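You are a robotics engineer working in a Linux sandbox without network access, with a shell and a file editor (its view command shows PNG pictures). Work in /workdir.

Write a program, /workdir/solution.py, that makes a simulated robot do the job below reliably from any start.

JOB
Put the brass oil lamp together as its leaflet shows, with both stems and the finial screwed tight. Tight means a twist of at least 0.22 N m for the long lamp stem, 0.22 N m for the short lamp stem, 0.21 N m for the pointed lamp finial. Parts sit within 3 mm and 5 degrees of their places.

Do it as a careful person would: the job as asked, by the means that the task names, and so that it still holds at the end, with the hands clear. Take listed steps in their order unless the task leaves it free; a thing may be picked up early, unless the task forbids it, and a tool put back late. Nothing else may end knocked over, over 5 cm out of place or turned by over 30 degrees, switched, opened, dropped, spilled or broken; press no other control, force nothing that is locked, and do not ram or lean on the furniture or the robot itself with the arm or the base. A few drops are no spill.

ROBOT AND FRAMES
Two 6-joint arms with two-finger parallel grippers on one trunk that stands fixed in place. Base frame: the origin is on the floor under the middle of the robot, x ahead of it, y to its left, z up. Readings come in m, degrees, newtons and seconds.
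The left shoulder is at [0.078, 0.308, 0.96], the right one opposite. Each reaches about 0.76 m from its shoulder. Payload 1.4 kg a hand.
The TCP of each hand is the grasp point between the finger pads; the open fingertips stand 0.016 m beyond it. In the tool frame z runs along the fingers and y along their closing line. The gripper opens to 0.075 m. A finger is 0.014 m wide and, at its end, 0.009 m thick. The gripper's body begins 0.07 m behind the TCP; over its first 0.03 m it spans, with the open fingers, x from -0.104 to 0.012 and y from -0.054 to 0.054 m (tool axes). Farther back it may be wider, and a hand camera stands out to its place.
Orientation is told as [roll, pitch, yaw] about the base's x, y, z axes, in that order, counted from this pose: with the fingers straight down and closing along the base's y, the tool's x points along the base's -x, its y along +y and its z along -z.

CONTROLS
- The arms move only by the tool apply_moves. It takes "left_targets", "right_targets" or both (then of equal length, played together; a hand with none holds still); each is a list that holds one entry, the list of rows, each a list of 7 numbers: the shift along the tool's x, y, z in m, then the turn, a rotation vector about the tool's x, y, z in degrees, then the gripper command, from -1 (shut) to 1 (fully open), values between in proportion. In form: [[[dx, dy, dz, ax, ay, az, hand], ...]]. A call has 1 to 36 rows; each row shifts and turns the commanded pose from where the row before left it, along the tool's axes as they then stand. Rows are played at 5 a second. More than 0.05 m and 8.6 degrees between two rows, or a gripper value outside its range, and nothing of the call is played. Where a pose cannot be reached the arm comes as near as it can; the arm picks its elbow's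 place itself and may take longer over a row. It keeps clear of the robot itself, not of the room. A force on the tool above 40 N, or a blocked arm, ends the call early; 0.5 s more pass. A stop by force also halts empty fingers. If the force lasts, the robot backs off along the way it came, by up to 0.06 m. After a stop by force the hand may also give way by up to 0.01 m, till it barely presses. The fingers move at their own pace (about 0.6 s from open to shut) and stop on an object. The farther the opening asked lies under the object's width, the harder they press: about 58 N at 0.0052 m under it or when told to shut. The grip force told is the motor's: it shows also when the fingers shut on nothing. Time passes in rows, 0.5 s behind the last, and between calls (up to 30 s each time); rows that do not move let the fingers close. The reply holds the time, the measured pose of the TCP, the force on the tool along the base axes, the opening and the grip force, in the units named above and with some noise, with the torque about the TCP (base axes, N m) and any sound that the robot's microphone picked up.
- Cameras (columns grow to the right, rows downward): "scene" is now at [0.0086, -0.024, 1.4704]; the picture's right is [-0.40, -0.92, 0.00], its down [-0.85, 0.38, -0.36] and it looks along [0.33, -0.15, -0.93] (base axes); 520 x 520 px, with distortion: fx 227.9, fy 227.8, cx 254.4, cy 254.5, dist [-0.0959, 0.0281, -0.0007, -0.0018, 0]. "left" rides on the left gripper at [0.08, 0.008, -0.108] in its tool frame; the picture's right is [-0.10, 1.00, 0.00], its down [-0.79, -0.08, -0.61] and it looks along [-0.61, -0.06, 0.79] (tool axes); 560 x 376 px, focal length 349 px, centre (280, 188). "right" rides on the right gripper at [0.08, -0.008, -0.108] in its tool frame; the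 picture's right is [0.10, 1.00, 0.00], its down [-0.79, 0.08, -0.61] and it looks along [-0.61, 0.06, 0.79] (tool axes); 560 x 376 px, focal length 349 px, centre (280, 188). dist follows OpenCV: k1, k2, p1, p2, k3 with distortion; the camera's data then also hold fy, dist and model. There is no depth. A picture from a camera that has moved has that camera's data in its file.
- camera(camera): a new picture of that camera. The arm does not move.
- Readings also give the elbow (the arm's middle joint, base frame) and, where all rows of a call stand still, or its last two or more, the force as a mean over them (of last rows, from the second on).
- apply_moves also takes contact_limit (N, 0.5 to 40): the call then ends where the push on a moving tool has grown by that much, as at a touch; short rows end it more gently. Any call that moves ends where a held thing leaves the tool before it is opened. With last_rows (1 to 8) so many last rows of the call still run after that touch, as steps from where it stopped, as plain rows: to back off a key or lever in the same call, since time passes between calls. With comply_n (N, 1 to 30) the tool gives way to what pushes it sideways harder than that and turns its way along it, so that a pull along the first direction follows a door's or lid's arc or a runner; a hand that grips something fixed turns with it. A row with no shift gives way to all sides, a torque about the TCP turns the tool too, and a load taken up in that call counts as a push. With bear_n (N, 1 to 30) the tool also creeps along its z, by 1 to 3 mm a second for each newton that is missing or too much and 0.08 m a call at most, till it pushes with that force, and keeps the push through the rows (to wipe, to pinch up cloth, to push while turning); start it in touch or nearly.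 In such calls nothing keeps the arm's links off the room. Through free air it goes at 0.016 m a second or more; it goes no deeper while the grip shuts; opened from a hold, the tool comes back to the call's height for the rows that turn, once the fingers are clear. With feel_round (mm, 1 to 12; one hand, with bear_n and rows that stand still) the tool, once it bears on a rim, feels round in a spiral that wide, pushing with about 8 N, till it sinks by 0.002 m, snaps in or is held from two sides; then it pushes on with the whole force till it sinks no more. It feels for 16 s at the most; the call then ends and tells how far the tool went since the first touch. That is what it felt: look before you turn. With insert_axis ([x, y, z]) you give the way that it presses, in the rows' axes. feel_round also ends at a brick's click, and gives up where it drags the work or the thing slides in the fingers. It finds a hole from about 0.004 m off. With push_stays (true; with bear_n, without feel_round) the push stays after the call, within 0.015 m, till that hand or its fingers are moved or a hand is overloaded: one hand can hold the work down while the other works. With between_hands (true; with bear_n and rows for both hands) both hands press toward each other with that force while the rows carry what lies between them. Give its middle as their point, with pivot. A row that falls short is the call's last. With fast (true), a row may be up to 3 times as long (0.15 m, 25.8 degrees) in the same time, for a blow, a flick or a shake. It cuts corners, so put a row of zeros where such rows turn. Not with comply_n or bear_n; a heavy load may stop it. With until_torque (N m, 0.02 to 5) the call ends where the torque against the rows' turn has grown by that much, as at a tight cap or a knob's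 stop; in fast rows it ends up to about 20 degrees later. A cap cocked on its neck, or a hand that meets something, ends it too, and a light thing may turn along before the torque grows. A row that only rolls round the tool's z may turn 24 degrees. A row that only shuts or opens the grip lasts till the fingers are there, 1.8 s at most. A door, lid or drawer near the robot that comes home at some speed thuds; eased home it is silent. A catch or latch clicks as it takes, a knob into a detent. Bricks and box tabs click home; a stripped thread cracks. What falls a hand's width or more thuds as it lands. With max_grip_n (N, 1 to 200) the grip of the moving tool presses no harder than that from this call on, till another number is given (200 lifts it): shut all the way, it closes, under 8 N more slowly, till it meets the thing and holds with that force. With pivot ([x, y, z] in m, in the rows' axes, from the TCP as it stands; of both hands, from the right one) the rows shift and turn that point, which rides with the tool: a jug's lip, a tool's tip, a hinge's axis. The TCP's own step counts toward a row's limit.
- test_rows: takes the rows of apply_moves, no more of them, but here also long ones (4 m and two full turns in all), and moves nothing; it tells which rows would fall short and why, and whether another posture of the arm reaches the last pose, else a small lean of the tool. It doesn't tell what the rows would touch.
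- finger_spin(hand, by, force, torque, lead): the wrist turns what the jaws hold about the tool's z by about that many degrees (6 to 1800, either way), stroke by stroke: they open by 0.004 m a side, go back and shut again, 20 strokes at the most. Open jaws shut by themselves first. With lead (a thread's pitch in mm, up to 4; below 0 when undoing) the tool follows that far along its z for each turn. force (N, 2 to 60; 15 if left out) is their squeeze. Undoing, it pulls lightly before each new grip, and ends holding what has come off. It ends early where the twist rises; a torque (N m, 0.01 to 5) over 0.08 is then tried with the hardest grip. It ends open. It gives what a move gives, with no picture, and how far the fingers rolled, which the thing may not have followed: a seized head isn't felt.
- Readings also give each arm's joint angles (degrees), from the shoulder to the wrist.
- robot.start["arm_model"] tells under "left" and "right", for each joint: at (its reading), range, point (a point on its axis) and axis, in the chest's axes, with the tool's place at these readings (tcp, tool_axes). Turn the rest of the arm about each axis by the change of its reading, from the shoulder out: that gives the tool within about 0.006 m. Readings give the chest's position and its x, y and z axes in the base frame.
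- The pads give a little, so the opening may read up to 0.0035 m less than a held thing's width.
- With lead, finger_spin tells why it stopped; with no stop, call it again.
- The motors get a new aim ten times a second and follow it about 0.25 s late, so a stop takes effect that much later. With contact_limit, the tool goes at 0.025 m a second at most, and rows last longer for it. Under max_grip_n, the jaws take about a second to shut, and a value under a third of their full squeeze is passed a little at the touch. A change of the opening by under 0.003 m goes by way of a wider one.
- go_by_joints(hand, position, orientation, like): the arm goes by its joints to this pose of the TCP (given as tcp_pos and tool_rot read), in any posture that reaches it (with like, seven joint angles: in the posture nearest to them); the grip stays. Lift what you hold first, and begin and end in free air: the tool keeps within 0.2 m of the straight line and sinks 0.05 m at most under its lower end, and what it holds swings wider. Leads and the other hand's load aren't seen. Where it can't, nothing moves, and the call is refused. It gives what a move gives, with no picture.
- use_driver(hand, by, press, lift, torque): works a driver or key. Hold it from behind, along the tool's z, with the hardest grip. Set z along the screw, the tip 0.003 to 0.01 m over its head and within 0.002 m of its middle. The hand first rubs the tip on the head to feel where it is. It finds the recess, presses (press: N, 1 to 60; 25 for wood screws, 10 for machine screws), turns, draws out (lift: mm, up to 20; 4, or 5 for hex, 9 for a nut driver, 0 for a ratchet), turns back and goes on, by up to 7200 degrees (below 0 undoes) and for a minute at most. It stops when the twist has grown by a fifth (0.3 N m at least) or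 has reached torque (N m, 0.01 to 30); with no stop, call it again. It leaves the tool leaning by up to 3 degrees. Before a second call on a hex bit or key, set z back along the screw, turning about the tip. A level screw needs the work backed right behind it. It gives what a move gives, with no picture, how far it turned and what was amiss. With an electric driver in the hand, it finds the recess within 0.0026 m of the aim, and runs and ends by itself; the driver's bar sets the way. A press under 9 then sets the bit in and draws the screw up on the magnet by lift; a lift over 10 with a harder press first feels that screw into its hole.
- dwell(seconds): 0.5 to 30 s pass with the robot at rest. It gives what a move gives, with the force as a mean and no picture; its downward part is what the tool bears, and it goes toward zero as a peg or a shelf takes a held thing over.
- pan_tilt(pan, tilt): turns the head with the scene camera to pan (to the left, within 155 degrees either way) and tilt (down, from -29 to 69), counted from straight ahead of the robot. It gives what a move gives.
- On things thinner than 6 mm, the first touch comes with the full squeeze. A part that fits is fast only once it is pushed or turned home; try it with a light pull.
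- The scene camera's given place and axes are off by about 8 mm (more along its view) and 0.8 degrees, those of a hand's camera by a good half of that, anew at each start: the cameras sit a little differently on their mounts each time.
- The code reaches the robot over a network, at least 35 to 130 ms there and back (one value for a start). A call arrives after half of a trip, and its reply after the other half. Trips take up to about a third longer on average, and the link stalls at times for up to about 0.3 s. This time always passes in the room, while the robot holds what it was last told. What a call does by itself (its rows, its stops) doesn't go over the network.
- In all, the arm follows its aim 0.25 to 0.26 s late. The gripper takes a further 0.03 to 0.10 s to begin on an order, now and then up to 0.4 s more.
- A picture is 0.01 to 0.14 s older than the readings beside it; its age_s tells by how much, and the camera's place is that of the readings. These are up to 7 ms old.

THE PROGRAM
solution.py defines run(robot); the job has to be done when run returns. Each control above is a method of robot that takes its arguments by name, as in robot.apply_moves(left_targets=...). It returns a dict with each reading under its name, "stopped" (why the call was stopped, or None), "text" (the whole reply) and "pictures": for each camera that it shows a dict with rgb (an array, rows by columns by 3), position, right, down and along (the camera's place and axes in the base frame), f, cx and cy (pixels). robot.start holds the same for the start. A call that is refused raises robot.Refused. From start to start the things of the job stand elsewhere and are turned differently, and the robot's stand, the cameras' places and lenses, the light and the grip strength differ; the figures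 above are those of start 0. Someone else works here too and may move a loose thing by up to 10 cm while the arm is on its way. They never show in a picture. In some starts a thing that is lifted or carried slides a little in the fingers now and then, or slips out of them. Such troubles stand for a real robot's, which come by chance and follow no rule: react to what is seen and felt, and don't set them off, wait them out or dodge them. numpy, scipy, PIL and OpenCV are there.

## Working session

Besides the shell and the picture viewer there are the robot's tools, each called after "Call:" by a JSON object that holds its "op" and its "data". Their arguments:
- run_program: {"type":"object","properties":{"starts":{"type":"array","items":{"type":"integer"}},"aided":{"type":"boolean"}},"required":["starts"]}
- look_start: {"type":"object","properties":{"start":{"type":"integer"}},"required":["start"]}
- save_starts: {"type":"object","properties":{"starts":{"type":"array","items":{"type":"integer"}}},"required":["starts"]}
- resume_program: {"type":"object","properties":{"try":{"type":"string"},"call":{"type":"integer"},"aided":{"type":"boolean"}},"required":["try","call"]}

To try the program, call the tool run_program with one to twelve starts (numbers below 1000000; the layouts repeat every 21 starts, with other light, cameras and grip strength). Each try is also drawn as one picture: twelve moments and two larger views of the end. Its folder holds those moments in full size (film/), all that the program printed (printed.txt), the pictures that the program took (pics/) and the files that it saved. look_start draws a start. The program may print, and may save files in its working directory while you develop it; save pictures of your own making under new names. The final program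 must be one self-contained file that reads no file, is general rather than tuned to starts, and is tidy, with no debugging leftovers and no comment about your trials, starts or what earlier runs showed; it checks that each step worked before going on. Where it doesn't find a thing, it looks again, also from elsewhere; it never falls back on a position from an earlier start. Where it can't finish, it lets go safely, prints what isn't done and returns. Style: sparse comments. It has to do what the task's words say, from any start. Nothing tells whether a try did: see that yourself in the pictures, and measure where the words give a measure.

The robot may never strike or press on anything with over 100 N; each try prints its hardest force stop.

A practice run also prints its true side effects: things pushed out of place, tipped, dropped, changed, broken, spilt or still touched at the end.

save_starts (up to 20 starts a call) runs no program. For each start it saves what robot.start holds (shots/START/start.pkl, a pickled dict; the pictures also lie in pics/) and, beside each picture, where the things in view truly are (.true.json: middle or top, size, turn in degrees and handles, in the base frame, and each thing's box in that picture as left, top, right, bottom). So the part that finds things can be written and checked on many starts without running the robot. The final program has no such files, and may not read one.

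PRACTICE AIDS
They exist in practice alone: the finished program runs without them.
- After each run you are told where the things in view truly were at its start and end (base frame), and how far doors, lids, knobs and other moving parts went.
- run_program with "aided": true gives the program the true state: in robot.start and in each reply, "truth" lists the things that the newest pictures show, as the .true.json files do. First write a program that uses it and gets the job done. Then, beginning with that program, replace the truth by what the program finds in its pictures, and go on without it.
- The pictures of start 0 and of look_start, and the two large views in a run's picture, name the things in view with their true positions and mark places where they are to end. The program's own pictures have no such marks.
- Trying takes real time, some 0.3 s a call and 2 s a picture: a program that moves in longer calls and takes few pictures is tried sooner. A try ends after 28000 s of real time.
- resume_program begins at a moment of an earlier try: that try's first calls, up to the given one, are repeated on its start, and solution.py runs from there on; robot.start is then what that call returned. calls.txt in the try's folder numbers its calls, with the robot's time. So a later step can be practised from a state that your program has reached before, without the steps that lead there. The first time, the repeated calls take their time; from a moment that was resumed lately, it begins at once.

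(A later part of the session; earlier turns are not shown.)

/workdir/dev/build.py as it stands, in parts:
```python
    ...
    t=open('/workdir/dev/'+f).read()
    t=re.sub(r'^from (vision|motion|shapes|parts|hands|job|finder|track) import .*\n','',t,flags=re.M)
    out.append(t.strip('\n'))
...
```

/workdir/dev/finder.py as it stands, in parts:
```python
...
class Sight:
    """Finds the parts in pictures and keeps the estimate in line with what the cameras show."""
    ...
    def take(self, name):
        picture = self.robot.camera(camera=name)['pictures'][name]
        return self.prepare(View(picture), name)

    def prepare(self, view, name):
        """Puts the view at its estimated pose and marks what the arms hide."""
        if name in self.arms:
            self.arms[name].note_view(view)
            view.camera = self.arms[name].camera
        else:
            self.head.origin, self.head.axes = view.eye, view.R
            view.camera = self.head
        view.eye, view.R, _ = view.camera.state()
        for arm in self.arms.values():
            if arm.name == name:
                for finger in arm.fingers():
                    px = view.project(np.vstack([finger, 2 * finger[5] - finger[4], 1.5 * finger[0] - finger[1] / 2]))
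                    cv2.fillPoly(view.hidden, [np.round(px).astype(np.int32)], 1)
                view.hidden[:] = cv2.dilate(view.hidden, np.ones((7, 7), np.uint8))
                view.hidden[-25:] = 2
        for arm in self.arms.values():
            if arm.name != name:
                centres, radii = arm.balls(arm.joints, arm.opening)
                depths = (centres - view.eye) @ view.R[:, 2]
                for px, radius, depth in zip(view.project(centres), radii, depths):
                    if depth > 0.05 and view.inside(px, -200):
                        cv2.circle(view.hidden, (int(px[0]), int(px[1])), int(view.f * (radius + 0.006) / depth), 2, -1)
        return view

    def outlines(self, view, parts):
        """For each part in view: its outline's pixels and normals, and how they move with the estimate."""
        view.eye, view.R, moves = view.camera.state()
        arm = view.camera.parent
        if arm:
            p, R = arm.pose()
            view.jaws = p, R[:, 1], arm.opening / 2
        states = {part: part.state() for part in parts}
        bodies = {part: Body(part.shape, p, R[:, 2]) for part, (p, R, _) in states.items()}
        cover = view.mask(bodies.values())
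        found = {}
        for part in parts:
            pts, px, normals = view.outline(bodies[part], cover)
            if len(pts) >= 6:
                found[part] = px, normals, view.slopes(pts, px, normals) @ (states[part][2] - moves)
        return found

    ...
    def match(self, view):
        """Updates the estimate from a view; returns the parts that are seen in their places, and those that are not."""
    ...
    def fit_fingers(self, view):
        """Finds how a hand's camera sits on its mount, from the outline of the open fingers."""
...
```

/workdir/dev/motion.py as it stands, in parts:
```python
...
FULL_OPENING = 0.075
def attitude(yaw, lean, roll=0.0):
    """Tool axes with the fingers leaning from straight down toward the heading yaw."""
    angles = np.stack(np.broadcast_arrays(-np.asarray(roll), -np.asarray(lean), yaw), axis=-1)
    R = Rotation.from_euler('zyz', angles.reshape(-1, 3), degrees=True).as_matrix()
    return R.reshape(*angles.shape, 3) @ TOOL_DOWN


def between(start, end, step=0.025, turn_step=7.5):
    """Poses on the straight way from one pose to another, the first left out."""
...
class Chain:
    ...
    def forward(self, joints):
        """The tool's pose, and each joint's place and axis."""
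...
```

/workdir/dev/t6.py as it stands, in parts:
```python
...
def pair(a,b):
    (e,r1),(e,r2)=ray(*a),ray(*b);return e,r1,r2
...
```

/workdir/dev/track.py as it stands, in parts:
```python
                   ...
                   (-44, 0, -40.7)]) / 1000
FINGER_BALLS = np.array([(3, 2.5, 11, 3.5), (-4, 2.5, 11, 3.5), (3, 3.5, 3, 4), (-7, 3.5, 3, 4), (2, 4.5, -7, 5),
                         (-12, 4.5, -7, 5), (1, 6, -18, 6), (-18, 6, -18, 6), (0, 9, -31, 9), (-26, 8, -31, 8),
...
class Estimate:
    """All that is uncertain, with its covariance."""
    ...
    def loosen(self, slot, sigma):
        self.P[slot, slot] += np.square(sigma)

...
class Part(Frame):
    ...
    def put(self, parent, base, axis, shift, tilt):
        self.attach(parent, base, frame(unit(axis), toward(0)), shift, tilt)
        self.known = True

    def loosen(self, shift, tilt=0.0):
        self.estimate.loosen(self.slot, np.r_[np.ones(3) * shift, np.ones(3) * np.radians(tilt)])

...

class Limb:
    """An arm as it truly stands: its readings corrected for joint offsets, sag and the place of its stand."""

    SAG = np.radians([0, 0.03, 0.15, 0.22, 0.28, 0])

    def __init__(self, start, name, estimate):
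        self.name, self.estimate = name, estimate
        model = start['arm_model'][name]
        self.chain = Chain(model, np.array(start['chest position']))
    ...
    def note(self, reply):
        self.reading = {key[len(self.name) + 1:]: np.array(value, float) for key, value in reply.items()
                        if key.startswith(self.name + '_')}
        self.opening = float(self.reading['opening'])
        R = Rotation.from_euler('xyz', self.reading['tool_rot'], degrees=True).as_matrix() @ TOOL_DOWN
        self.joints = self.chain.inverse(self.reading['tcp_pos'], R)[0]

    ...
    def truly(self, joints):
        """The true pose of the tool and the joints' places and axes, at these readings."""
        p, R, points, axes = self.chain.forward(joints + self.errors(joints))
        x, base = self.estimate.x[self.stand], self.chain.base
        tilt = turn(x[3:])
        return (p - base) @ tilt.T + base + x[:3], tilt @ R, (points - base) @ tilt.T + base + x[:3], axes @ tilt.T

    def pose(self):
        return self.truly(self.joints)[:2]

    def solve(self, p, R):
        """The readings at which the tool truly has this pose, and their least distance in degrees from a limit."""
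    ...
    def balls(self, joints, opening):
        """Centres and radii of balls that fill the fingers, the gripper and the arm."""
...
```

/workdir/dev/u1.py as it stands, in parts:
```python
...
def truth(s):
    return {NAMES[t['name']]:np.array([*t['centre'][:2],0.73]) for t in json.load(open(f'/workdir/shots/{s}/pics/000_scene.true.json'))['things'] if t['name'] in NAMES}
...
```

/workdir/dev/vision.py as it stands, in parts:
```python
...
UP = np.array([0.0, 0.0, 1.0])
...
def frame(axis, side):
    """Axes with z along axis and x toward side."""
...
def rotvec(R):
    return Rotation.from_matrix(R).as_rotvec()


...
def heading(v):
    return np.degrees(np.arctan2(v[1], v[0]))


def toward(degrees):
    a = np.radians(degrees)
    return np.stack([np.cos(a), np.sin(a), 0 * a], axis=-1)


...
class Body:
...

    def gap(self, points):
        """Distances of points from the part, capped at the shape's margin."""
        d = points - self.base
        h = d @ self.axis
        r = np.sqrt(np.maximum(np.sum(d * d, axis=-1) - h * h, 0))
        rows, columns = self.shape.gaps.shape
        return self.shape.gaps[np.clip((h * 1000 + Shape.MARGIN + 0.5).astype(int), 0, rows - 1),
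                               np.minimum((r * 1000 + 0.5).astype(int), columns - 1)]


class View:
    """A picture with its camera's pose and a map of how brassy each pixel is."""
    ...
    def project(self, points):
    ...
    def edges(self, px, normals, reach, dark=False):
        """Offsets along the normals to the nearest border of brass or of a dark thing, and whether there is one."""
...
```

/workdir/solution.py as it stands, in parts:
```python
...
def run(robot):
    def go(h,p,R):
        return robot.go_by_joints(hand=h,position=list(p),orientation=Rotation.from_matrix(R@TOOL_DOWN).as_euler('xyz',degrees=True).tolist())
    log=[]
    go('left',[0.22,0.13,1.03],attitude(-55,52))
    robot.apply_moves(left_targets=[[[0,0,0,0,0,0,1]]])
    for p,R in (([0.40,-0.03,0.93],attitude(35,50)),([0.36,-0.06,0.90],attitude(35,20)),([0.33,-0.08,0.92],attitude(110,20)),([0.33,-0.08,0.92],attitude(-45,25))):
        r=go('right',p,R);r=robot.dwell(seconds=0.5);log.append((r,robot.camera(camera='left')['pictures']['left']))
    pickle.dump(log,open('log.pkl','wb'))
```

View /workdir/dev/v.png

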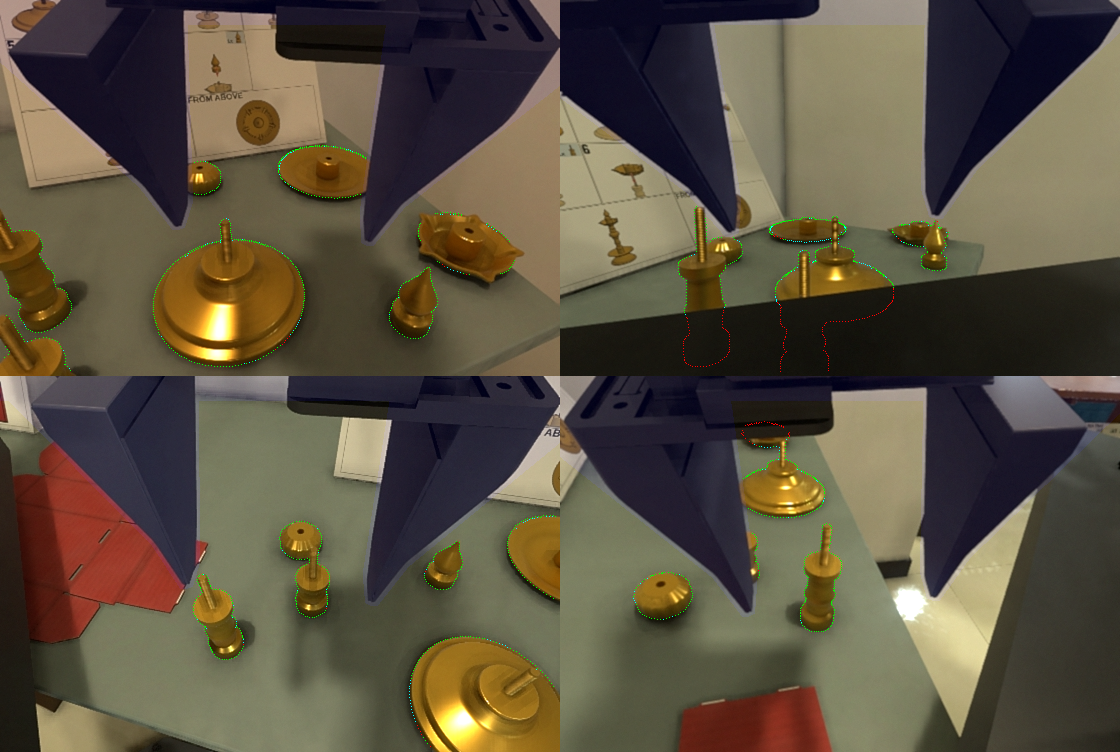

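```bash
cd /workdir/dev; python3 - <<'E'
t=open('finder.py').read()
t=t.replace('''                view.hidden[:] = cv2.dilate(view.hidden, np.ones((7, 7), np.uint8))
                view.hidden[-25:] = 2
''','''                p, R = arm.pose()
                cv2.fillPoly(view.hidden, [np.round(view.project(p + RAIL @ R.T)).astype(np.int32)], 2)
                view.hidden[:] = cv2.dilate(view.hidden, np.ones((7, 7), np.uint8))
''')
open('finder.py','w').write(t)
t=open('track.py').read()
t=t.replace('''FINGER_BALLS =''','''RAIL = np.array([(10, -80, -63), (10, 80, -63), (10, 80, -100), (10, -80, -100)]) / 1000
FINGER_BALLS =''',1)
t=t.replace("class Limb:","class Limb:")
open('track.py','w').write(t)
E
cat > hands.py <<'E'
from finder import *


class Trouble(Exception):
    pass


class Arm(Limb):
    """Moves one arm through true poses."""

    def __init__(self, robot, name, estimate):
        super().__init__(robot.start, name, estimate)
        self.robot, self.aim, self.grip = robot, self.joints, 1.0
        self.lead = np.zeros(6)
        self.held, self.calibrated = None, False

    def drive(self, path, grips=None, **options):
        """Plays a row for each set of joint readings; returns why it was stopped, if it was."""
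        path = np.array(path) + self.lead
        grips = np.broadcast_to(self.grip if grips is None else grips, len(path))
        p, R = self.chain.forward(np.vstack([self.aim, path]))[:2]
        back = np.swapaxes(R[:-1], 1, 2)
        rows = np.c_[np.einsum('nij,nj->ni', back, np.diff(p, axis=0)), np.degrees(rotvec(back @ R[1:])), grips]
        for k in range(0, len(rows), 36):
            self.reply = self.robot.apply_moves(**{self.name + '_targets': [rows[k:k + 36].tolist()]}, **options)
            self.note(self.reply)
            self.aim, self.grip = path[k:k + 36][-1], grips[k:k + 36][-1]
            if self.reply['stopped']:
                self.aim, self.lead = self.joints, np.zeros(6)
                return self.reply['stopped']
        return None

    def spaced(self, corners, step=0.03, turn_step=7.0):
        """Joint readings along straight stretches between corners, eased at both ends."""
        corners = np.array(corners)
        s = np.linspace(0, len(corners) - 1, 20 * len(corners))
        fine = np.column_stack([np.interp(s, np.arange(len(corners)), column) for column in corners.T])
        p, R = self.chain.forward(fine)[:2]
        cost = np.maximum.reduce([np.linalg.norm(np.diff(p, axis=0), axis=1) / step,
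                                  np.degrees(np.linalg.norm(rotvec(R[1:] @ np.swapaxes(R[:-1], 1, 2)), axis=1))
                                  / turn_step, np.degrees(np.abs(np.diff(fine, axis=0)).max(axis=1)) / (1.5 * turn_step)])
        done = np.r_[0, np.cumsum(cost + 1e-9)]
        n = int(done[-1]) + 2
        pace = np.cumsum(np.minimum(1, 0.4 * np.minimum(np.arange(n + 1) + 1, n + 1 - np.arange(n + 1))))
        return np.column_stack([np.interp(pace * done[-1] / pace[-1], done, column) for column in fine.T])

    def line(self, p, R, step=0.015, **options):
        """Goes straight from the aimed pose to another."""
        return self.drive(self.solve(*between(self.aimed(), (p, R), step, 5))[0], **options)

    def aimed(self):
        return self.truly(self.aim - self.lead)[:2]

    def settle(self, p, R, within=0.0007):
        """Corrects for the arm's lag until the tool stands at a pose."""
        goal = self.solve(p, R)[0]
        for _ in range(3):
            at, axes = self.pose()
            if np.linalg.norm(at - p) < within and np.degrees(np.linalg.norm(rotvec(axes @ R.T))) < 0.5:
                return
            self.lead = np.clip(self.aim - self.joints, -0.04, 0.04)
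            self.drive(self.spaced([self.aim - self.lead, goal], 0.012, 4))

    def jaws(self, opening, force=200):
        """Opens to a width in m, or shuts on whatever is there with a force."""
        grip = np.clip(2 * opening / FULL_OPENING - 1, -1, 1)
        self.drive([self.aim - self.lead] * 2, grip, max_grip_n=force)


class Room:
    """Knows what the arms must keep clear of, and finds ways round it."""

    TRUNK_FRONT = 0.125

    def __init__(self, sight):
        self.sight, self.random = sight, np.random.default_rng(1)

    def gaps(self, arm, joints, opening, target=None, load=True):
        """The least distance between the arm with its load and anything else, for each set of joint readings."""
        centres, radii = arm.balls(joints, opening)
        fingers = np.arange(len(radii)) < 2 * len(FINGER_BALLS)
        trunk = np.maximum(centres[..., 0] - self.TRUNK_FRONT, np.abs(centres[..., 1]) - 0.36)
        trunk = np.maximum(trunk, centres[..., 2] - 0.98)
        trunk[..., -4:] = 1
        gap = np.minimum(centres[..., 2] - self.sight.table, trunk) - radii
        bodies = {part: part.body() for part in self.sight.parts if part.known and part is not arm.held}
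        for part, body in bodies.items():
            gap = np.minimum(gap, body.gap(centres) - radii + (part is target) * fingers)
        gap = gap.min(axis=-1)
        if arm.held and load:
            p, R = arm.pose()
            skin = (arm.held.body().skin() - p) @ R
            p, R = arm.truly(joints)[:2]
            skin = p[..., None, :] + skin @ np.swapaxes(R, -1, -2)
            gap = np.minimum(gap, skin[..., 2].min(axis=-1) - self.sight.table)
            for body in bodies.values():
                gap = np.minimum(gap, body.gap(skin).min(axis=-1) - 0.002)
        return gap

    def route(self, arm, goal, margin):
        """Corners of a free way from the arm's readings to the goal."""
        start, opening = arm.joints, arm.opening
        ends = self.gaps(arm, np.array([start, goal]), opening)
        here, there = (arm.truly(joints)[0] for joints in (start, goal))

        def free(a, b):
            path = np.vstack([a, arm.spaced([a, b], 0.012, 5)])
            p = arm.chain.forward(path)[0]
            need = np.minimum(margin, np.minimum(ends[0] + 0.3 * np.linalg.norm(p - here, axis=1),
                                                 ends[1] + 0.3 * np.linalg.norm(p - there, axis=1)) - 0.006)
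            return (self.gaps(arm, path, opening) > need).all()

        def length(a, b):
            return np.linalg.norm((a - b) * [1, 1, 1, 0.5, 0.5, 0.3], axis=-1)

        if free(start, goal):
            return [start, goal]
        n = 500
        blend = np.clip(self.random.uniform(-0.4, 1.4, (n, 1)), 0, 1)
        p, R = arm.truly(start + blend * (goal - start))[:2]
        p = p + (self.random.normal(0, 1, (n, 3)) + 1.2 * UP) * self.random.uniform(0.02, 0.12, (n, 1))
        vias, slack = arm.solve(p, R)
        vias = vias[slack > 2]
        vias = vias[self.gaps(arm, vias, opening) > margin]
        vias = vias[np.argsort(length(start, vias) + length(vias, goal))][:120]
        first, last = [], []
        for via in vias:
            reached, leads_on = free(start, via), free(via, goal)
            if reached and leads_on:
                return [start, via, goal]
            first += [via] * reached.item()
            last += [via] * leads_on.item()
        pairs = sorted(((a, b) for a in first for b in last),
                       key=lambda pair: length(start, pair[0]) + length(*pair) + length(pair[1], goal))
        for a, b in pairs[:300]:
            if free(a, b):
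                return [start, a, b, goal]
        raise Trouble('no free way for the arm')

    def go(self, arm, p, R):
        goal, slack = arm.solve(p, R)
        if slack < 0:
            raise Trouble('a pose is out of reach')
        corners = self.route(arm, goal, 0.025 if arm.calibrated else 0.05)
        arm.lead = np.clip(arm.aim - arm.joints, -0.04, 0.04) * 0
        corners[0] = arm.aim
        return arm.drive(arm.spaced(corners))
E
python3 - <<'E'
t=open('/workdir/dev/vision.py').read()
t=t.replace('''    def gap(self, points):''','''    def skin(self):
        """Points all over the part's surface."""
        rh = self.shape.rh
        way = np.r_[0, np.cumsum(np.linalg.norm(np.diff(rh, axis=0), axis=1))]
        s = np.arange(0, way[-1], 0.012)
        rings = np.r_[np.c_[np.interp(s, way, rh[:, 0]), np.interp(s, way, rh[:, 1])],
                      [[self.shape.radius, rh[rh[:, 0].argmax(), 1]], rh[1], rh[-1]]]
        local = np.vstack([r * toward(np.linspace(0, 360, int(r * 450) + 1, endpoint=False)) + h * UP for r, h in rings])
        return self.base + local @ frame(self.axis, toward(0)).T

    def gap(self, points):''')
open('/workdir/dev/vision.py','w').write(t)
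E
cat > devlog.py <<'E'
import pickle, os, time, traceback
np.set_printoptions(precision=1, suppress=True, linewidth=200)
TRUE = {'lamp foot':0,'round drip dish':1,'long lamp stem':2,'ribbed lamp bead':3,'short lamp stem':4,'spouted oil dish':5,'pointed lamp finial':6}
LOGF = open('log.txt', 'w')
def say(*a):
    print(*a, file=LOGF, flush=True)
class Recorder:
    def __init__(self, robot):
        self.r, self.start, self.Refused, self.n, self.truth, self.last = robot, robot.start, robot.Refused, 0, {}, robot.start
        self.calls = []
    def __getattr__(self, k):
        f = getattr(self.r, k)
        def call(**kw):
            r = f(**kw); self.n += 1; self.last = r
            for t in r.get('truth') or []:
                if t['name'] in TRUE: self.truth[TRUE[t['name']]] = t
            self.calls.append((k, kw, {a: b for a, b in r.items() if a not in ('pictures', 'truth')}))
            if r.get('stopped'): say('  [%d] %s stopped: %s' % (self.n, k, r['stopped']))
            return r
        return call
def draw(S, v, name):
    im = np.clip(v.rgb[:, :, ::-1] * 1.4, 0, 255).astype(np.uint8).copy()
    for part, (px, n, J) in S.outlines(v, [p for p in S.parts if p.known]).items():
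        off, ok = v.edges(px, n, 3)
        for p, o, k in zip(px, off, ok):
            cv2.circle(im, (int(round(p[0])), int(round(p[1]))), 0, (0, 255, 0) if k and abs(o) < 0.8 else ((255, 255, 0) if k else (0, 0, 255)), -1)
    cv2.imwrite(name + '.png', im)
E
cat > x1.py <<'E'
class Job:
    def __init__(self, robot):
        self.robot = robot
        self.estimate = Estimate()
        self.arms = {name: Arm(robot, name, self.estimate) for name in ('left', 'right')}
        self.sight = Sight(robot, self.estimate, self.arms)
        self.room = Room(self.sight)
        self.parts = self.sight.parts

    def look(self, name):
        v = self.sight.take(name); e0, R0 = v.eye, v.R
        seen, missed = self.sight.match(v)
        say('[%d] look' % self.robot.n, name, (v.eye - e0) * 1000, np.degrees(rotvec(v.R @ R0.T)), {p.shape.name[:4]: (round(float(a), 2), n) for p, (a, n) in v.support.items()}, [p.shape.name for p in missed])
        draw(self.sight, v, 'd%03d' % self.robot.n)
        return seen, missed

    def park(self, arm):
        side = np.sign(arm.chain.base[1])
        self.room.go(arm, np.array([0.2, 0.5 * side, 0.98]), attitude(50 * side, 10))

    def survey(self, arm):
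        rng = np.random.default_rng(0); spots = np.array([p.body().base for p in self.parts])
        done = []
        for k in range(8):
            n = 400
            c = spots[rng.integers(7, size=n)] * 0.6 + 0.4 * spots.mean(0)
            out = np.degrees(np.arctan2(*(c - arm.chain.base)[:, 1::-1].T))
            R = attitude(out + rng.uniform(-55, 55, n), rng.uniform(0, 45, n), rng.uniform(-20, 20, n))
            p = c - R @ [-0.61, 0, 0.79] * rng.uniform(0.08, 0.22, (n, 1)) + R @ [-0.79, 0, -0.61] * 0.05
            j, slack = arm.solve(p, R)
            ok = (slack > 6) & (self.room.gaps(arm, j, 0.075) > (0.06 if k < 2 else 0.04)) & ((p + R @ arm.mount[0])[:, 0] > 0.18)
            d = np.min([np.linalg.norm((j - q) * [2, 1, 1, 1, 1, 1], axis=1) for q in done], axis=0) if done else -np.abs(j[:, 4]) - np.linalg.norm(c - spots.mean(0), axis=1) * 10
            b = np.argmax(np.where(ok, d, -99)); done.append(j[b])
            self.room.go(arm, p[b], R[b]); self.look(arm.name)
        arm.calibrated = True

    def state(self, tag, arm):
        r = arm.reading; p, R = arm.pose(); a, A = arm.aimed()
        say('[%d] %s t=%.1f' % (self.robot.n, tag, arm.reply['time_s']), 'tcp', p * 1000, 'aim-', (a - p) * 1000, np.degrees(rotvec(A @ R.T)), 'F', r['force'], 'M', r['moment'].tolist(), 'op %.1f' % (arm.opening * 1000), 'g', r['grasp_force'])

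    def tell(self, *ks):
        for k in ks:
            b = self.parts[k].body(); t = self.robot.truth.get(k, {})
            say('     ', b.shape.name, 'est', b.base * 1000, 'tilt', np.degrees(b.axis[:2]), 'true', {a: c for a, c in t.items() if a not in ('name', 'box')})

    def pick(self, arm, part, leans):
        b = part.body(); out = heading(b.base - arm.chain.base)
        yaw, lean = (a.ravel() for a in np.meshgrid(out + np.arange(-70, 71, 10), leans))
        R = attitude(yaw, lean); p = b.at(b.shape.grip) - 0.003 * toward(yaw)
        opening = min(0.075, b.shape.width + 0.022)
        res = [arm.solve(p + d, R) for d in (0, -0.05 * R[..., 2], 0.03 * UP)]
        slack = np.min([s for j, s in res], axis=0); gap = np.min([self.room.gaps(arm, j, opening, part) for j, s in res], axis=0)
        k = np.argmax(np.minimum(slack, 15) / 15 + np.minimum(gap, 0.01) * 200 - np.abs(yaw - out) / 200 - 10 * (slack < 2) - np.arange(len(yaw)) / 1000)
        say('pick', b.shape.name, 'yaw', yaw[k] - out, 'lean', lean[k], 'slack', slack[k], 'gap', gap[k])
        R, yaw = R[k], yaw[k]
        def spot(): return part.body().at(b.shape.grip) - 0.003 * toward(yaw)
        self.room.go(arm, p[k] - 0.05 * R[:, 2], R); arm.jaws(opening)
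        part.loosen([0.003, 0.003, 0]); self.look(arm.name)
        arm.line(spot(), R); self.state('at', arm); arm.settle(spot(), R); self.state('settled', arm)
        part.loosen([0.002, 0.002, 0]); self.look(arm.name); arm.settle(spot(), R)
        arm.jaws(0, 40); self.state('shut', arm)
        b = part.body(); part.put(arm, b.base, b.axis, 0.002, 2); arm.held = part
        p, R = arm.pose(); before = (b.base - p) @ R, b.axis @ R
        arm.line(p + 0.03 * UP, R); self.state('lifted', arm); self.look(arm.name)
        b = part.body(); p, R = arm.pose(); say('in hand', before[0] * 1000, np.degrees(before[1]), '->', (b.base - p) @ R * 1000, np.degrees(b.axis @ R))

    def over(self, arm, height, yaw=None):
        """Tool pose that holds the load upright on the lamp's axis with its base at this height."""
        b = arm.held.body(); p, R = arm.pose(); lamp = self.parts[0].body()
        axes = frame(b.axis, R[:, 2])
        T = frame(lamp.axis, toward(heading(lamp.base - arm.chain.base) + (yaw or 0))) @ axes.T
        return lamp.at(height) + T @ (p - b.base), T @ R

    def hover(self, arm, h, yaw=0):
        self.room.go(arm, *self.over(arm, h + 0.012, yaw))
        for k in range(2):
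            self.parts[0].loosen([0.002, 0.002, 0]); arm.held.loosen(0.001, 1)
            self.look(arm.name); arm.settle(*self.over(arm, h + (0.012 if k == 0 else 0.005), yaw)); self.state('hover', arm)
        self.look(arm.name); self.tell(0, self.parts.index(arm.held))

    def save(self, name):
        robot = self.robot; say('CHECKPOINT', name, robot.n)
        for o in (self, self.sight, *self.arms.values()): o.robot = None
        pickle.dump((robot.n, self), open(name + '.pkl', 'wb'))
        for o in (self, self.sight, *self.arms.values()): o.robot = robot


def load(robot, path):
    n, self = pickle.load(open(path, 'rb')); robot.n = n
    for o in (self, self.sight, *self.arms.values()): o.robot = robot
    return self


def run(robot):
    robot = Recorder(robot)
    try: main(robot)
    except Exception: say(traceback.format_exc()); print('EXC')
    pickle.dump(robot.calls, open('calls.pkl', 'wb'))
E
cat > m1.py <<'E'
def main(robot):
    J = Job(robot); S = J.sight; arm = J.arms['right']
    for h in J.arms: say(h, S.fit_fingers(S.prepare(View(robot.start['pictures'][h]), h)))
    for a in J.arms.values(): J.park(a)
    robot.camera(camera='scene')
    for k, p in enumerate(J.parts): p.put(None, np.array([*robot.truth[k]['centre'][:2], 0.73]), UP, [0.004 if k else 0.0005] * 2 + [1e-4], 0.03)
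    J.look('scene'); J.survey(arm); J.tell(*range(7))
    J.pick(arm, J.parts[1], [40, 45, 35])
    J.hover(arm, 0.086); J.save('c1')
    for h in (0.082, 0.072, 0.060, 0.044):
        st = arm.line(*J.over(arm, h), 0.002, contact_limit=8); J.state('down %.0f' % (h * 1000), arm); J.look('right'); J.tell(0, 1)
        if st: break
    arm.jaws(0.05); b = J.parts[1].body(); J.parts[1].put(J.parts[0], J.parts[0].body().at(0.046), UP, [0.0005, 0.0005, 0.002], 0.5); arm.held = None
    p, R = arm.pose(); arm.line(p - 0.05 * R[:, 2], R); J.look('right'); J.tell(0, 1)
    J.pick(arm, J.parts[2], [35, 30, 40])
    J.hover(arm, 0.086, 50); J.save('c2')
E
sed -i 's/finder|track)/finder|track|devlog)/' build.py; python3 build.py vision.py shapes.py motion.py track.py finder.py hands.py devlog.py x1.py m1.py; cd ..; python3 -c "
import ast;ast.parse(open('solution.py').read())"
```

```text
(no output)
```

Call:
{"op": "run_program", "data": {"starts": [0], "aided": true}}

```text
start 0: the program ran to its end; ended at 70 s after 44 calls; force stops 0; side effects: bl drip is still touched; picture: runs/008_start0/film.png
truly, at the start (base frame, m): lamp foot middle [0.428, -0.098, 0.773], turned -47.0 degrees; round drip dish middle [0.667, -0.116, 0.744], turned -44.0 degrees; ribbed lamp bead middle [0.567, 0.025, 0.745], turned 0.0 degrees; spouted oil dish middle [0.574, -0.291, 0.745], turned -67.0 degrees; long lamp stem middle [0.349, 0.032, 0.79], turned 133.0 degrees; short lamp stem middle [0.3, -0.039, 0.777], turned -137.0 degrees; pointed lamp finial middle [0.468, -0.249, 0.762], turned 125.0 degrees; red sweet box tuck flap middle [0.271, 0.49, 0.731], turned to -0.0 degrees (shut 90.0, open 0.0); red sweet box lid middle [0.21, 0.429, 0.731],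 turned to -0.0 degrees (shut 90.0, open 0.0); red sweet box right lid wing middle [0.285, 0.354, 0.731], turned to 0.0 degrees (shut 90.0, open 0.0); red sweet box back wall middle [0.146, 0.365, 0.731], turned to -0.0 degrees (shut 90.0, open 0.0); red sweet box right back ear middle [0.227, 0.282, 0.731], turned to 0.0 degrees (shut 90.0, open 0.0); red sweet box right outer wall middle [0.17, 0.211, 0.731], turned to -0.0 degrees (shut 90.0, open 0.0); red sweet box right wall top middle [0.196, 0.186, 0.731], turned to 0.0 degrees (shut 90.0, open 0.0); red sweet box right inner wall middle [0.221, 0.161, 0.731], turned to 0.0 degrees (shut 90.0, open 0.0); red sweet box left inner wall middle [-0.058, 0.44, 0.731], turned to 0.0 degrees (shut 90.0, open 0.0)
truly, at the end (base frame, m): lamp foot middle [0.428, -0.098, 0.773], turned -47.0 degrees; round drip dish middle [0.429, -0.098, 0.835], turned -32.0 degrees; ribbed lamp bead middle [0.567, 0.025, 0.745], turned 0.0 degrees; spouted oil dish middle [0.574, -0.291, 0.745], turned -67.0 degrees; long lamp stem middle [0.349, 0.032, 0.79], turned 133.0 degrees; short lamp stem middle [0.3, -0.039, 0.777], turned -137.0 degrees; red sweet box tuck flap middle [0.271, 0.49, 0.731], turned to -0.0 degrees (shut 90.0, open 0.0); red sweet box lid middle [0.21, 0.429, 0.731], turned to -0.0 degrees (shut 90.0, open 0.0); red sweet box back wall middle [0.146, 0.365, 0.731], turned to -0.0 degrees (shut 90.0, open 0.0); red sweet box right lid wing middle [0.285, 0.354, 0.731], turned to 0.0 degrees (shut 90.0, open 0.0); leaflet middle [0.682, 0.131, 0.863], turned -46.0 degrees; red sweet box right back ear middle [0.227, 0.282, 0.731], turned to 0.0 degrees (shut 90.0, open 0.0); red sweet box right inner wall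 middle [0.221, 0.161, 0.731], turned to 0.0 degrees (shut 90.0, open 0.0); red sweet box left inner wall middle [-0.058, 0.44, 0.731], turned to 0.0 degrees (shut 90.0, open 0.0); leaflet middle [0.024, 0.809, 0.863], turned -45.0 degrees; red sweet box right wall top middle [0.196, 0.186, 0.731], turned to 0.0 degrees (shut 90.0, open 0.0)
truly, parts that move: red sweet box tuck flap turns from 90 (shut) to 0 (open) degrees: -0 at the start, -0 to -0 on the way, -0 at the end; red sweet box lid turns from 90 (shut) to 0 (open) degrees: -0 at the start, -0 to -0 on the way, -0 at the end; red sweet box right lid wing turns from 90 (shut) to 0 (open) degrees: 0 at the start, 0 to 0 on the way, 0 at the end; red sweet box back wall turns from 90 (shut) to 0 (open) degrees: -0 at the start, -0 to -0 on the way, -0 at the end; red sweet box right back ear turns from 90 (shut) to 0 (open) degrees: 0 at the start, 0 to 0 on the way, 0 at the end; red sweet box right outer wall turns from 90 (shut) to 0 (open) degrees: -0 at the start, -0 to -0 on the way, -0 at the end; red sweet box right wall top turns from 90 (shut) to 0 (open) degrees: 0 at the start, 0 to 0 on the way, 0 at the end; red sweet box right inner wall turns from 90 (shut) to 0 (open) degrees: 0 at the start, 0 to 0 on the way, 0 at the end
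EXC
```

```bash
cd /workdir/runs/008_start0; cut -c1-260 log.txt | tail -42; ls
```

```text
[10] look right [ 0.   5.7 -0.6] [ 0.9 -0.5 -0. ] {'lamp': (0.9, 129), 'drip': (0.88, 118), 'long': (0.96, 51), 'bead': (0.97, 40), 'shor': (0.99, 79), 'oil ': (0.91, 127), 'fini': (0.99, 95)} []
[12] look right [-0.1 -0.1 -0.3] [-0.2 -0.1 -0.2] {'lamp': (0.87, 206), 'drip': (0.87, 209), 'long': (1.0, 68), 'bead': (1.0, 64)} []
[14] look right [ 0.4 -2.9 -1.8] [-0.1 -0.1 -0.2] {'lamp': (0.89, 240), 'drip': (0.79, 122), 'bead': (1.0, 7), 'shor': (1.0, 10), 'oil ': (0.84, 80), 'fini': (0.94, 72)} []
[16] look right [ 0.8 -0.5  0. ] [-0.  -0.2  0.1] {'lamp': (0.76, 196), 'drip': (0.74, 184), 'bead': (1.0, 20), 'oil ': (0.85, 99), 'fini': (0.95, 112)} []
[18] look right [ 0.1 -0.8 -0.3] [-0.   0.1 -0.2] {'lamp': (0.91, 205), 'long': (0.99, 129), 'bead': (0.97, 61), 'shor': (0.99, 127)} []
[20] look right [ 0.7  0.  -0.7] [-0.  -0.2 -0.2] {'lamp': (0.88, 160), 'drip': (0.92, 37), 'long': (0.94, 129), 'bead': (0.9, 60), 'shor': (0.92, 63), 'oil ': (0.81, 21), 'fini': (1.0, 58)} []
      lamp foot est [428.  -98.  730.1] tilt [0. 0.] true {'centre': [0.428, -0.098, 0.773], 'size': [0.132, 0.132, 0.086], 'yaw': -47.0, 'tilt': 0, 'foot_top_z': [0.73, 0.816]}
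      drip dish est [ 665.2 -116.6  730. ] tilt [-0. -0.] true {'centre': [0.667, -0.116, 0.744], 'size': [0.136, 0.136, 0.028], 'yaw': -44.0, 'tilt': 0, 'foot_top_z': [0.73, 0.758]}
      long stem est [348.6  31.6 730. ] tilt [0. 0.] true {'centre': [0.349, 0.032, 0.79], 'size': [0.034, 0.034, 0.12], 'yaw': 133.0, 'tilt': 0, 'foot_top_z': [0.73, 0.85]}
      bead est [565.9  24.2 730. ] tilt [-0. -0.] true {'centre': [0.567, 0.025, 0.745], 'size': [0.05, 0.05, 0.03], 'yaw': 0.0, 'tilt': 0, 'foot_top_z': [0.73, 0.76]}
      short stem est [299.9 -38.4 730. ] tilt [-0.  0.] true {'centre': [0.3, -0.039, 0.777], 'size': [0.034, 0.034, 0.094], 'yaw': -137.0, 'tilt': 0, 'foot_top_z': [0.73, 0.824]}
      oil dish est [ 576.5 -290.2  729.9] tilt [-0.  0.] true {'centre': [0.574, -0.291, 0.745], 'size': [0.105, 0.101, 0.03], 'yaw': -67.0, 'tilt': 0, 'foot_top_z': [0.73, 0.76]}
      finial est [ 466.9 -249.3  730. ] tilt [-0. -0.] true {'centre': [0.468, -0.249, 0.762], 'size': [0.032, 0.032, 0.064], 'yaw': 125.0, 'tilt': 0, 'foot_top_z': [0.73, 0.794]}
pick drip dish yaw 0.0 lean 45 slack 38.77140886397112 gap 0.00958912268305651
[23] look right [0.3 0.  0.6] [-0.  -0.1  0. ] {'drip': (0.93, 460)} []
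[24] at t=47.0 tcp [ 663.2 -117.7  755.5] aim- [ 0.1  0.  -2.5] [-0.1  0.3  0.1] F [-10.2  -2.2   2.7] M [0.0, -0.1, -0.07] op 52.1 g 0.1
[27] settled t=50.5 tcp [ 662.8 -118.2  751. ] aim- [0.6 0.5 2. ] [-0.  -0.1 -0.1] F [ 1.3  1.1 -2.5] M [0.02, -0.06, -0.06] op 52.1 g 0.0
[28] look right [-0.1 -0.  -0.6] [-0. -0.  0.] {'drip': (0.83, 501)} []
[32] shut t=56.3 tcp [ 663.4 -117.   753.5] aim- [ 0.5 -1.2 -0.5] [-0.1  0.5 -0.1] F [6. 1. 0.] M [0.05, 0.17, 0.03] op 31.6 g 37.7
[33] lifted t=57.5 tcp [ 656.7 -118.1  773.8] aim- [6.8 1.1 9.7] [ 0.5 -1.5 -0.1] F [10.2  2.7 -5.6] M [0.0, 0.04, -0.02] op 31.6 g 37.8
[34] look right [ 0. -0. -0.] [ 0. -0. -0.] {'drip': (0.83, 501)} []
in hand [14.5 -1.3 18.7] [-40.8  -0.  -40.2] -> [15.5 -0.  18.3] [-40.9   0.  -40.1]
[36] look right [-0.5 -0.2 -0.2] [-0.1  0.1  0. ] {'lamp': (0.86, 131), 'drip': (0.86, 494)} []
[39] hover t=65.7 tcp [ 425.9 -100.1  851.8] aim- [1.3 0.4 0.2] [ 0.   0.1 -0.1] F [ 2.7  0.1 -1.6] M [-0.03, 0.09, 0.0] op 31.6 g 37.5
[40] look right [-0.1  0.  -0. ] [ 0.   0.1 -0. ] {'lamp': (1.0, 61), 'drip': (0.87, 498)} []
[43] hover t=69.7 tcp [426.1 -98.3 845.2] aim- [-0.2 -0.2 -0.3] [-0.  -0.  -0.2] F [-2.8 -0.8 -1.9] M [-0.01, 0.02, 0.04] op 31.6 g 37.5
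[44] look right [-0.3 -0.4 -0. ] [-0.1  0.1 -0. ] {'lamp': (0.89, 98), 'drip': (0.89, 498)} []
      lamp foot est [427.4 -97.6 730.1] tilt [-0.  0.] true {'centre': [0.428, -0.098, 0.773], 'size': [0.132, 0.132, 0.086], 'yaw': -47.0, 'tilt': 0, 'foot_top_z': [0.73, 0.816]}
      drip dish est [428.  -97.5 820.9] tilt [0.  0.1] true {'centre': [0.429, -0.098, 0.835], 'size': [0.136, 0.136, 0.028], 'yaw': -32.0, 'tilt': 0, 'foot_top_z': [0.821, 0.849]}
CHECKPOINT c1 44
Traceback (most recent call last):
  File "solution.py", line 951, in run
    try: main(robot)
         ~~~~^^^^^^^
  File "solution.py", line 964, in main
    J.hover(arm, 0.086); J.save('c1')
                         ~~~~~~^^^^^^
  File "solution.py", line 939, in save
    pickle.dump((robot.n, self), open(name + '.pkl', 'wb'))
    ~~~~~~~~~~~^^^^^^^^^^^^^^^^^^^^^^^^^^^^^^^^^^^^^^^^^^^^
_pickle.PicklingError: Can't pickle <class '<run_path>.Job'>: import of module '<run_path>' failed

c1.pkl
calls.pkl
calls.txt
d004.png
d006.png
d008.png
d010.png
d012.png
d014.png
d016.png
d018.png
d020.png
d023.png
d028.png
d034.png
d036.png
d040.png
d044.png
film
film.png
log.txt
pics
printed.txt
solution.py
```

```bash
cd /workdir/dev; python3 - <<'E'
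t=open('x1.py').read()
t=t.replace('''    robot = Recorder(robot)
''','''    robot = Recorder(robot)
    import sys, types
    m = sys.modules['sol'] = types.ModuleType('sol'); m.__dict__.update(globals())
    for c in list(globals().values()):
        if isinstance(c, type) and c.__module__ == __name__: c.__module__ = 'sol'
''')
open('x1.py','w').write(t)
t=open('m1.py').read()
t=t.replace('''    J.pick(arm, J.parts[1], [40, 45, 35])
''','''    for p0 in ([0.42, -0.1, 0.92], [0.6, -0.2, 0.85]):
        p0 = np.array(p0); R = attitude(20, 40); J.room.go(arm, p0, R)
        def js(tag): say(tag, 't', arm.reply['time_s'], 'err', (arm.aimed()[0] - arm.pose()[0]) * 1000, 'dj', np.round(np.degrees(arm.aim - arm.joints), 2).tolist(), 'F', arm.reading['force'], arm.reading['moment'].tolist())
        js('go')
        for d in ([0, 0, 0], [0, 0, -10], [0, 0, -11], [0, 0, -12], [0, 0, -11], [0, 0, -10], [0, 0, -8], [0, 0, -6], [0, 0, 0], [0, 10, 0], [0, 9, 0], [0, 8, 0], [0, 6, 0], [10, 6, 0], [0, 6, 0]):
            arm.line(p0 + np.array(d) / 1000, R); js(d)
            if d in ([0, 0, -10], [0, 0, 0]): arm.reply = robot.dwell(seconds=2); arm.note(arm.reply); js('   dwell')
    J.pick(arm, J.parts[1], [40, 45, 35])
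''')
open('m1.py','w').write(t)
E
cat > b.sh <<'E'
#!/bin/bash
cd /workdir/dev; python3 build.py vision.py shapes.py motion.py track.py finder.py hands.py devlog.py "$@"; cd ..; python3 -c "import ast;ast.parse(open('solution.py').read())"
E
chmod +x b.sh; ./b.sh x1.py m1.py
```

```text
(no output)
```

Call:
{"op": "run_program", "data": {"starts": [0], "aided": true}}

```text
start 0: the program ran to its end; ended at 145 s after 110 calls; force stops 0; side effects: bl long is still touched; picture: runs/009_start0/film.png
truly, at the start (base frame, m): lamp foot middle [0.428, -0.098, 0.773], turned -47.0 degrees; round drip dish middle [0.667, -0.116, 0.744], turned -44.0 degrees; ribbed lamp bead middle [0.567, 0.025, 0.745], turned 0.0 degrees; spouted oil dish middle [0.574, -0.291, 0.745], turned -67.0 degrees; long lamp stem middle [0.349, 0.032, 0.79], turned 133.0 degrees; short lamp stem middle [0.3, -0.039, 0.777], turned -137.0 degrees; pointed lamp finial middle [0.468, -0.249, 0.762], turned 125.0 degrees; red sweet box tuck flap middle [0.271, 0.49, 0.731], turned to -0.0 degrees (shut 90.0, open 0.0); red sweet box lid middle [0.21, 0.429, 0.731], turned to -0.0 degrees (shut 90.0, open 0.0); red sweet box right lid wing middle [0.285, 0.354, 0.731], turned to 0.0 degrees (shut 90.0, open 0.0); red sweet box back wall middle [0.146, 0.365, 0.731], turned to -0.0 degrees (shut 90.0, open 0.0); red sweet box right back ear middle [0.227, 0.282, 0.731], turned to 0.0 degrees (shut 90.0, open 0.0); red sweet box right outer wall middle [0.17, 0.211, 0.731], turned to -0.0 degrees (shut 90.0, open 0.0); red sweet box right wall top middle [0.196, 0.186, 0.731], turned to 0.0 degrees (shut 90.0, open 0.0); red sweet box right inner wall middle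 [0.221, 0.161, 0.731], turned to 0.0 degrees (shut 90.0, open 0.0); red sweet box left inner wall middle [-0.058, 0.44, 0.731], turned to 0.0 degrees (shut 90.0, open 0.0)
truly, at the end (base frame, m): lamp foot middle [0.428, -0.098, 0.773], turned -47.0 degrees; round drip dish middle [0.428, -0.098, 0.79], turned -32.0 degrees; ribbed lamp bead middle [0.567, 0.025, 0.745], turned 0.0 degrees; spouted oil dish middle [0.574, -0.291, 0.745], turned -67.0 degrees; long lamp stem middle [0.429, -0.099, 0.883], turned 161.0 degrees; short lamp stem middle [0.3, -0.039, 0.777], turned -137.0 degrees; pointed lamp finial middle [0.468, -0.249, 0.762], turned 125.0 degrees; red sweet box left lid wing middle [0.135, 0.504, 0.731], turned to 0.0 degrees (shut 90.0, open 0.0); red sweet box tuck flap middle [0.271, 0.49, 0.731], turned to -0.0 degrees (shut 90.0, open 0.0); red sweet box lid middle [0.21, 0.429, 0.731], turned to -0.0 degrees (shut 90.0, open 0.0); red sweet box left back ear middle [0.063, 0.446, 0.731], turned to 0.0 degrees (shut 90.0, open 0.0); red sweet box back wall middle [0.146, 0.365, 0.731], turned to -0.0 degrees (shut 90.0, open 0.0); red sweet box right lid wing middle [0.285, 0.354, 0.731], turned to 0.0 degrees (shut 90.0, open 0.0); red sweet box right back ear middle [0.227, 0.282, 0.731], turned to 0.0 degrees (shut 90.0, open 0.0); leaflet middle [0.682, 0.131, 0.863], turned -46.0 degrees; red sweet box middle [0.081, 0.301, 0.731], turned -45.0 degrees
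truly, parts that move: red sweet box tuck flap turns from 90 (shut) to 0 (open) degrees: -0 at the start, -0 to -0 on the way, -0 at the end; red sweet box lid turns from 90 (shut) to 0 (open) degrees: -0 at the start, -0 to -0 on the way, -0 at the end; red sweet box right lid wing turns from 90 (shut) to 0 (open) degrees: 0 at the start, 0 to 0 on the way, 0 at the end; red sweet box back wall turns from 90 (shut) to 0 (open) degrees: -0 at the start, -0 to -0 on the way, -0 at the end; red sweet box right back ear turns from 90 (shut) to 0 (open) degrees: 0 at the start, 0 to 0 on the way, 0 at the end; red sweet box right outer wall turns from 90 (shut) to 0 (open) degrees: -0 at the start, -0 to -0 on the way, -0 at the end; red sweet box right wall top turns from 90 (shut) to 0 (open) degrees: 0 at the start, 0 to 0 on the way, 0 at the end; red sweet box right inner wall turns from 90 (shut) to 0 (open) degrees: 0 at the start, 0 to 0 on the way, 0 at the end
```

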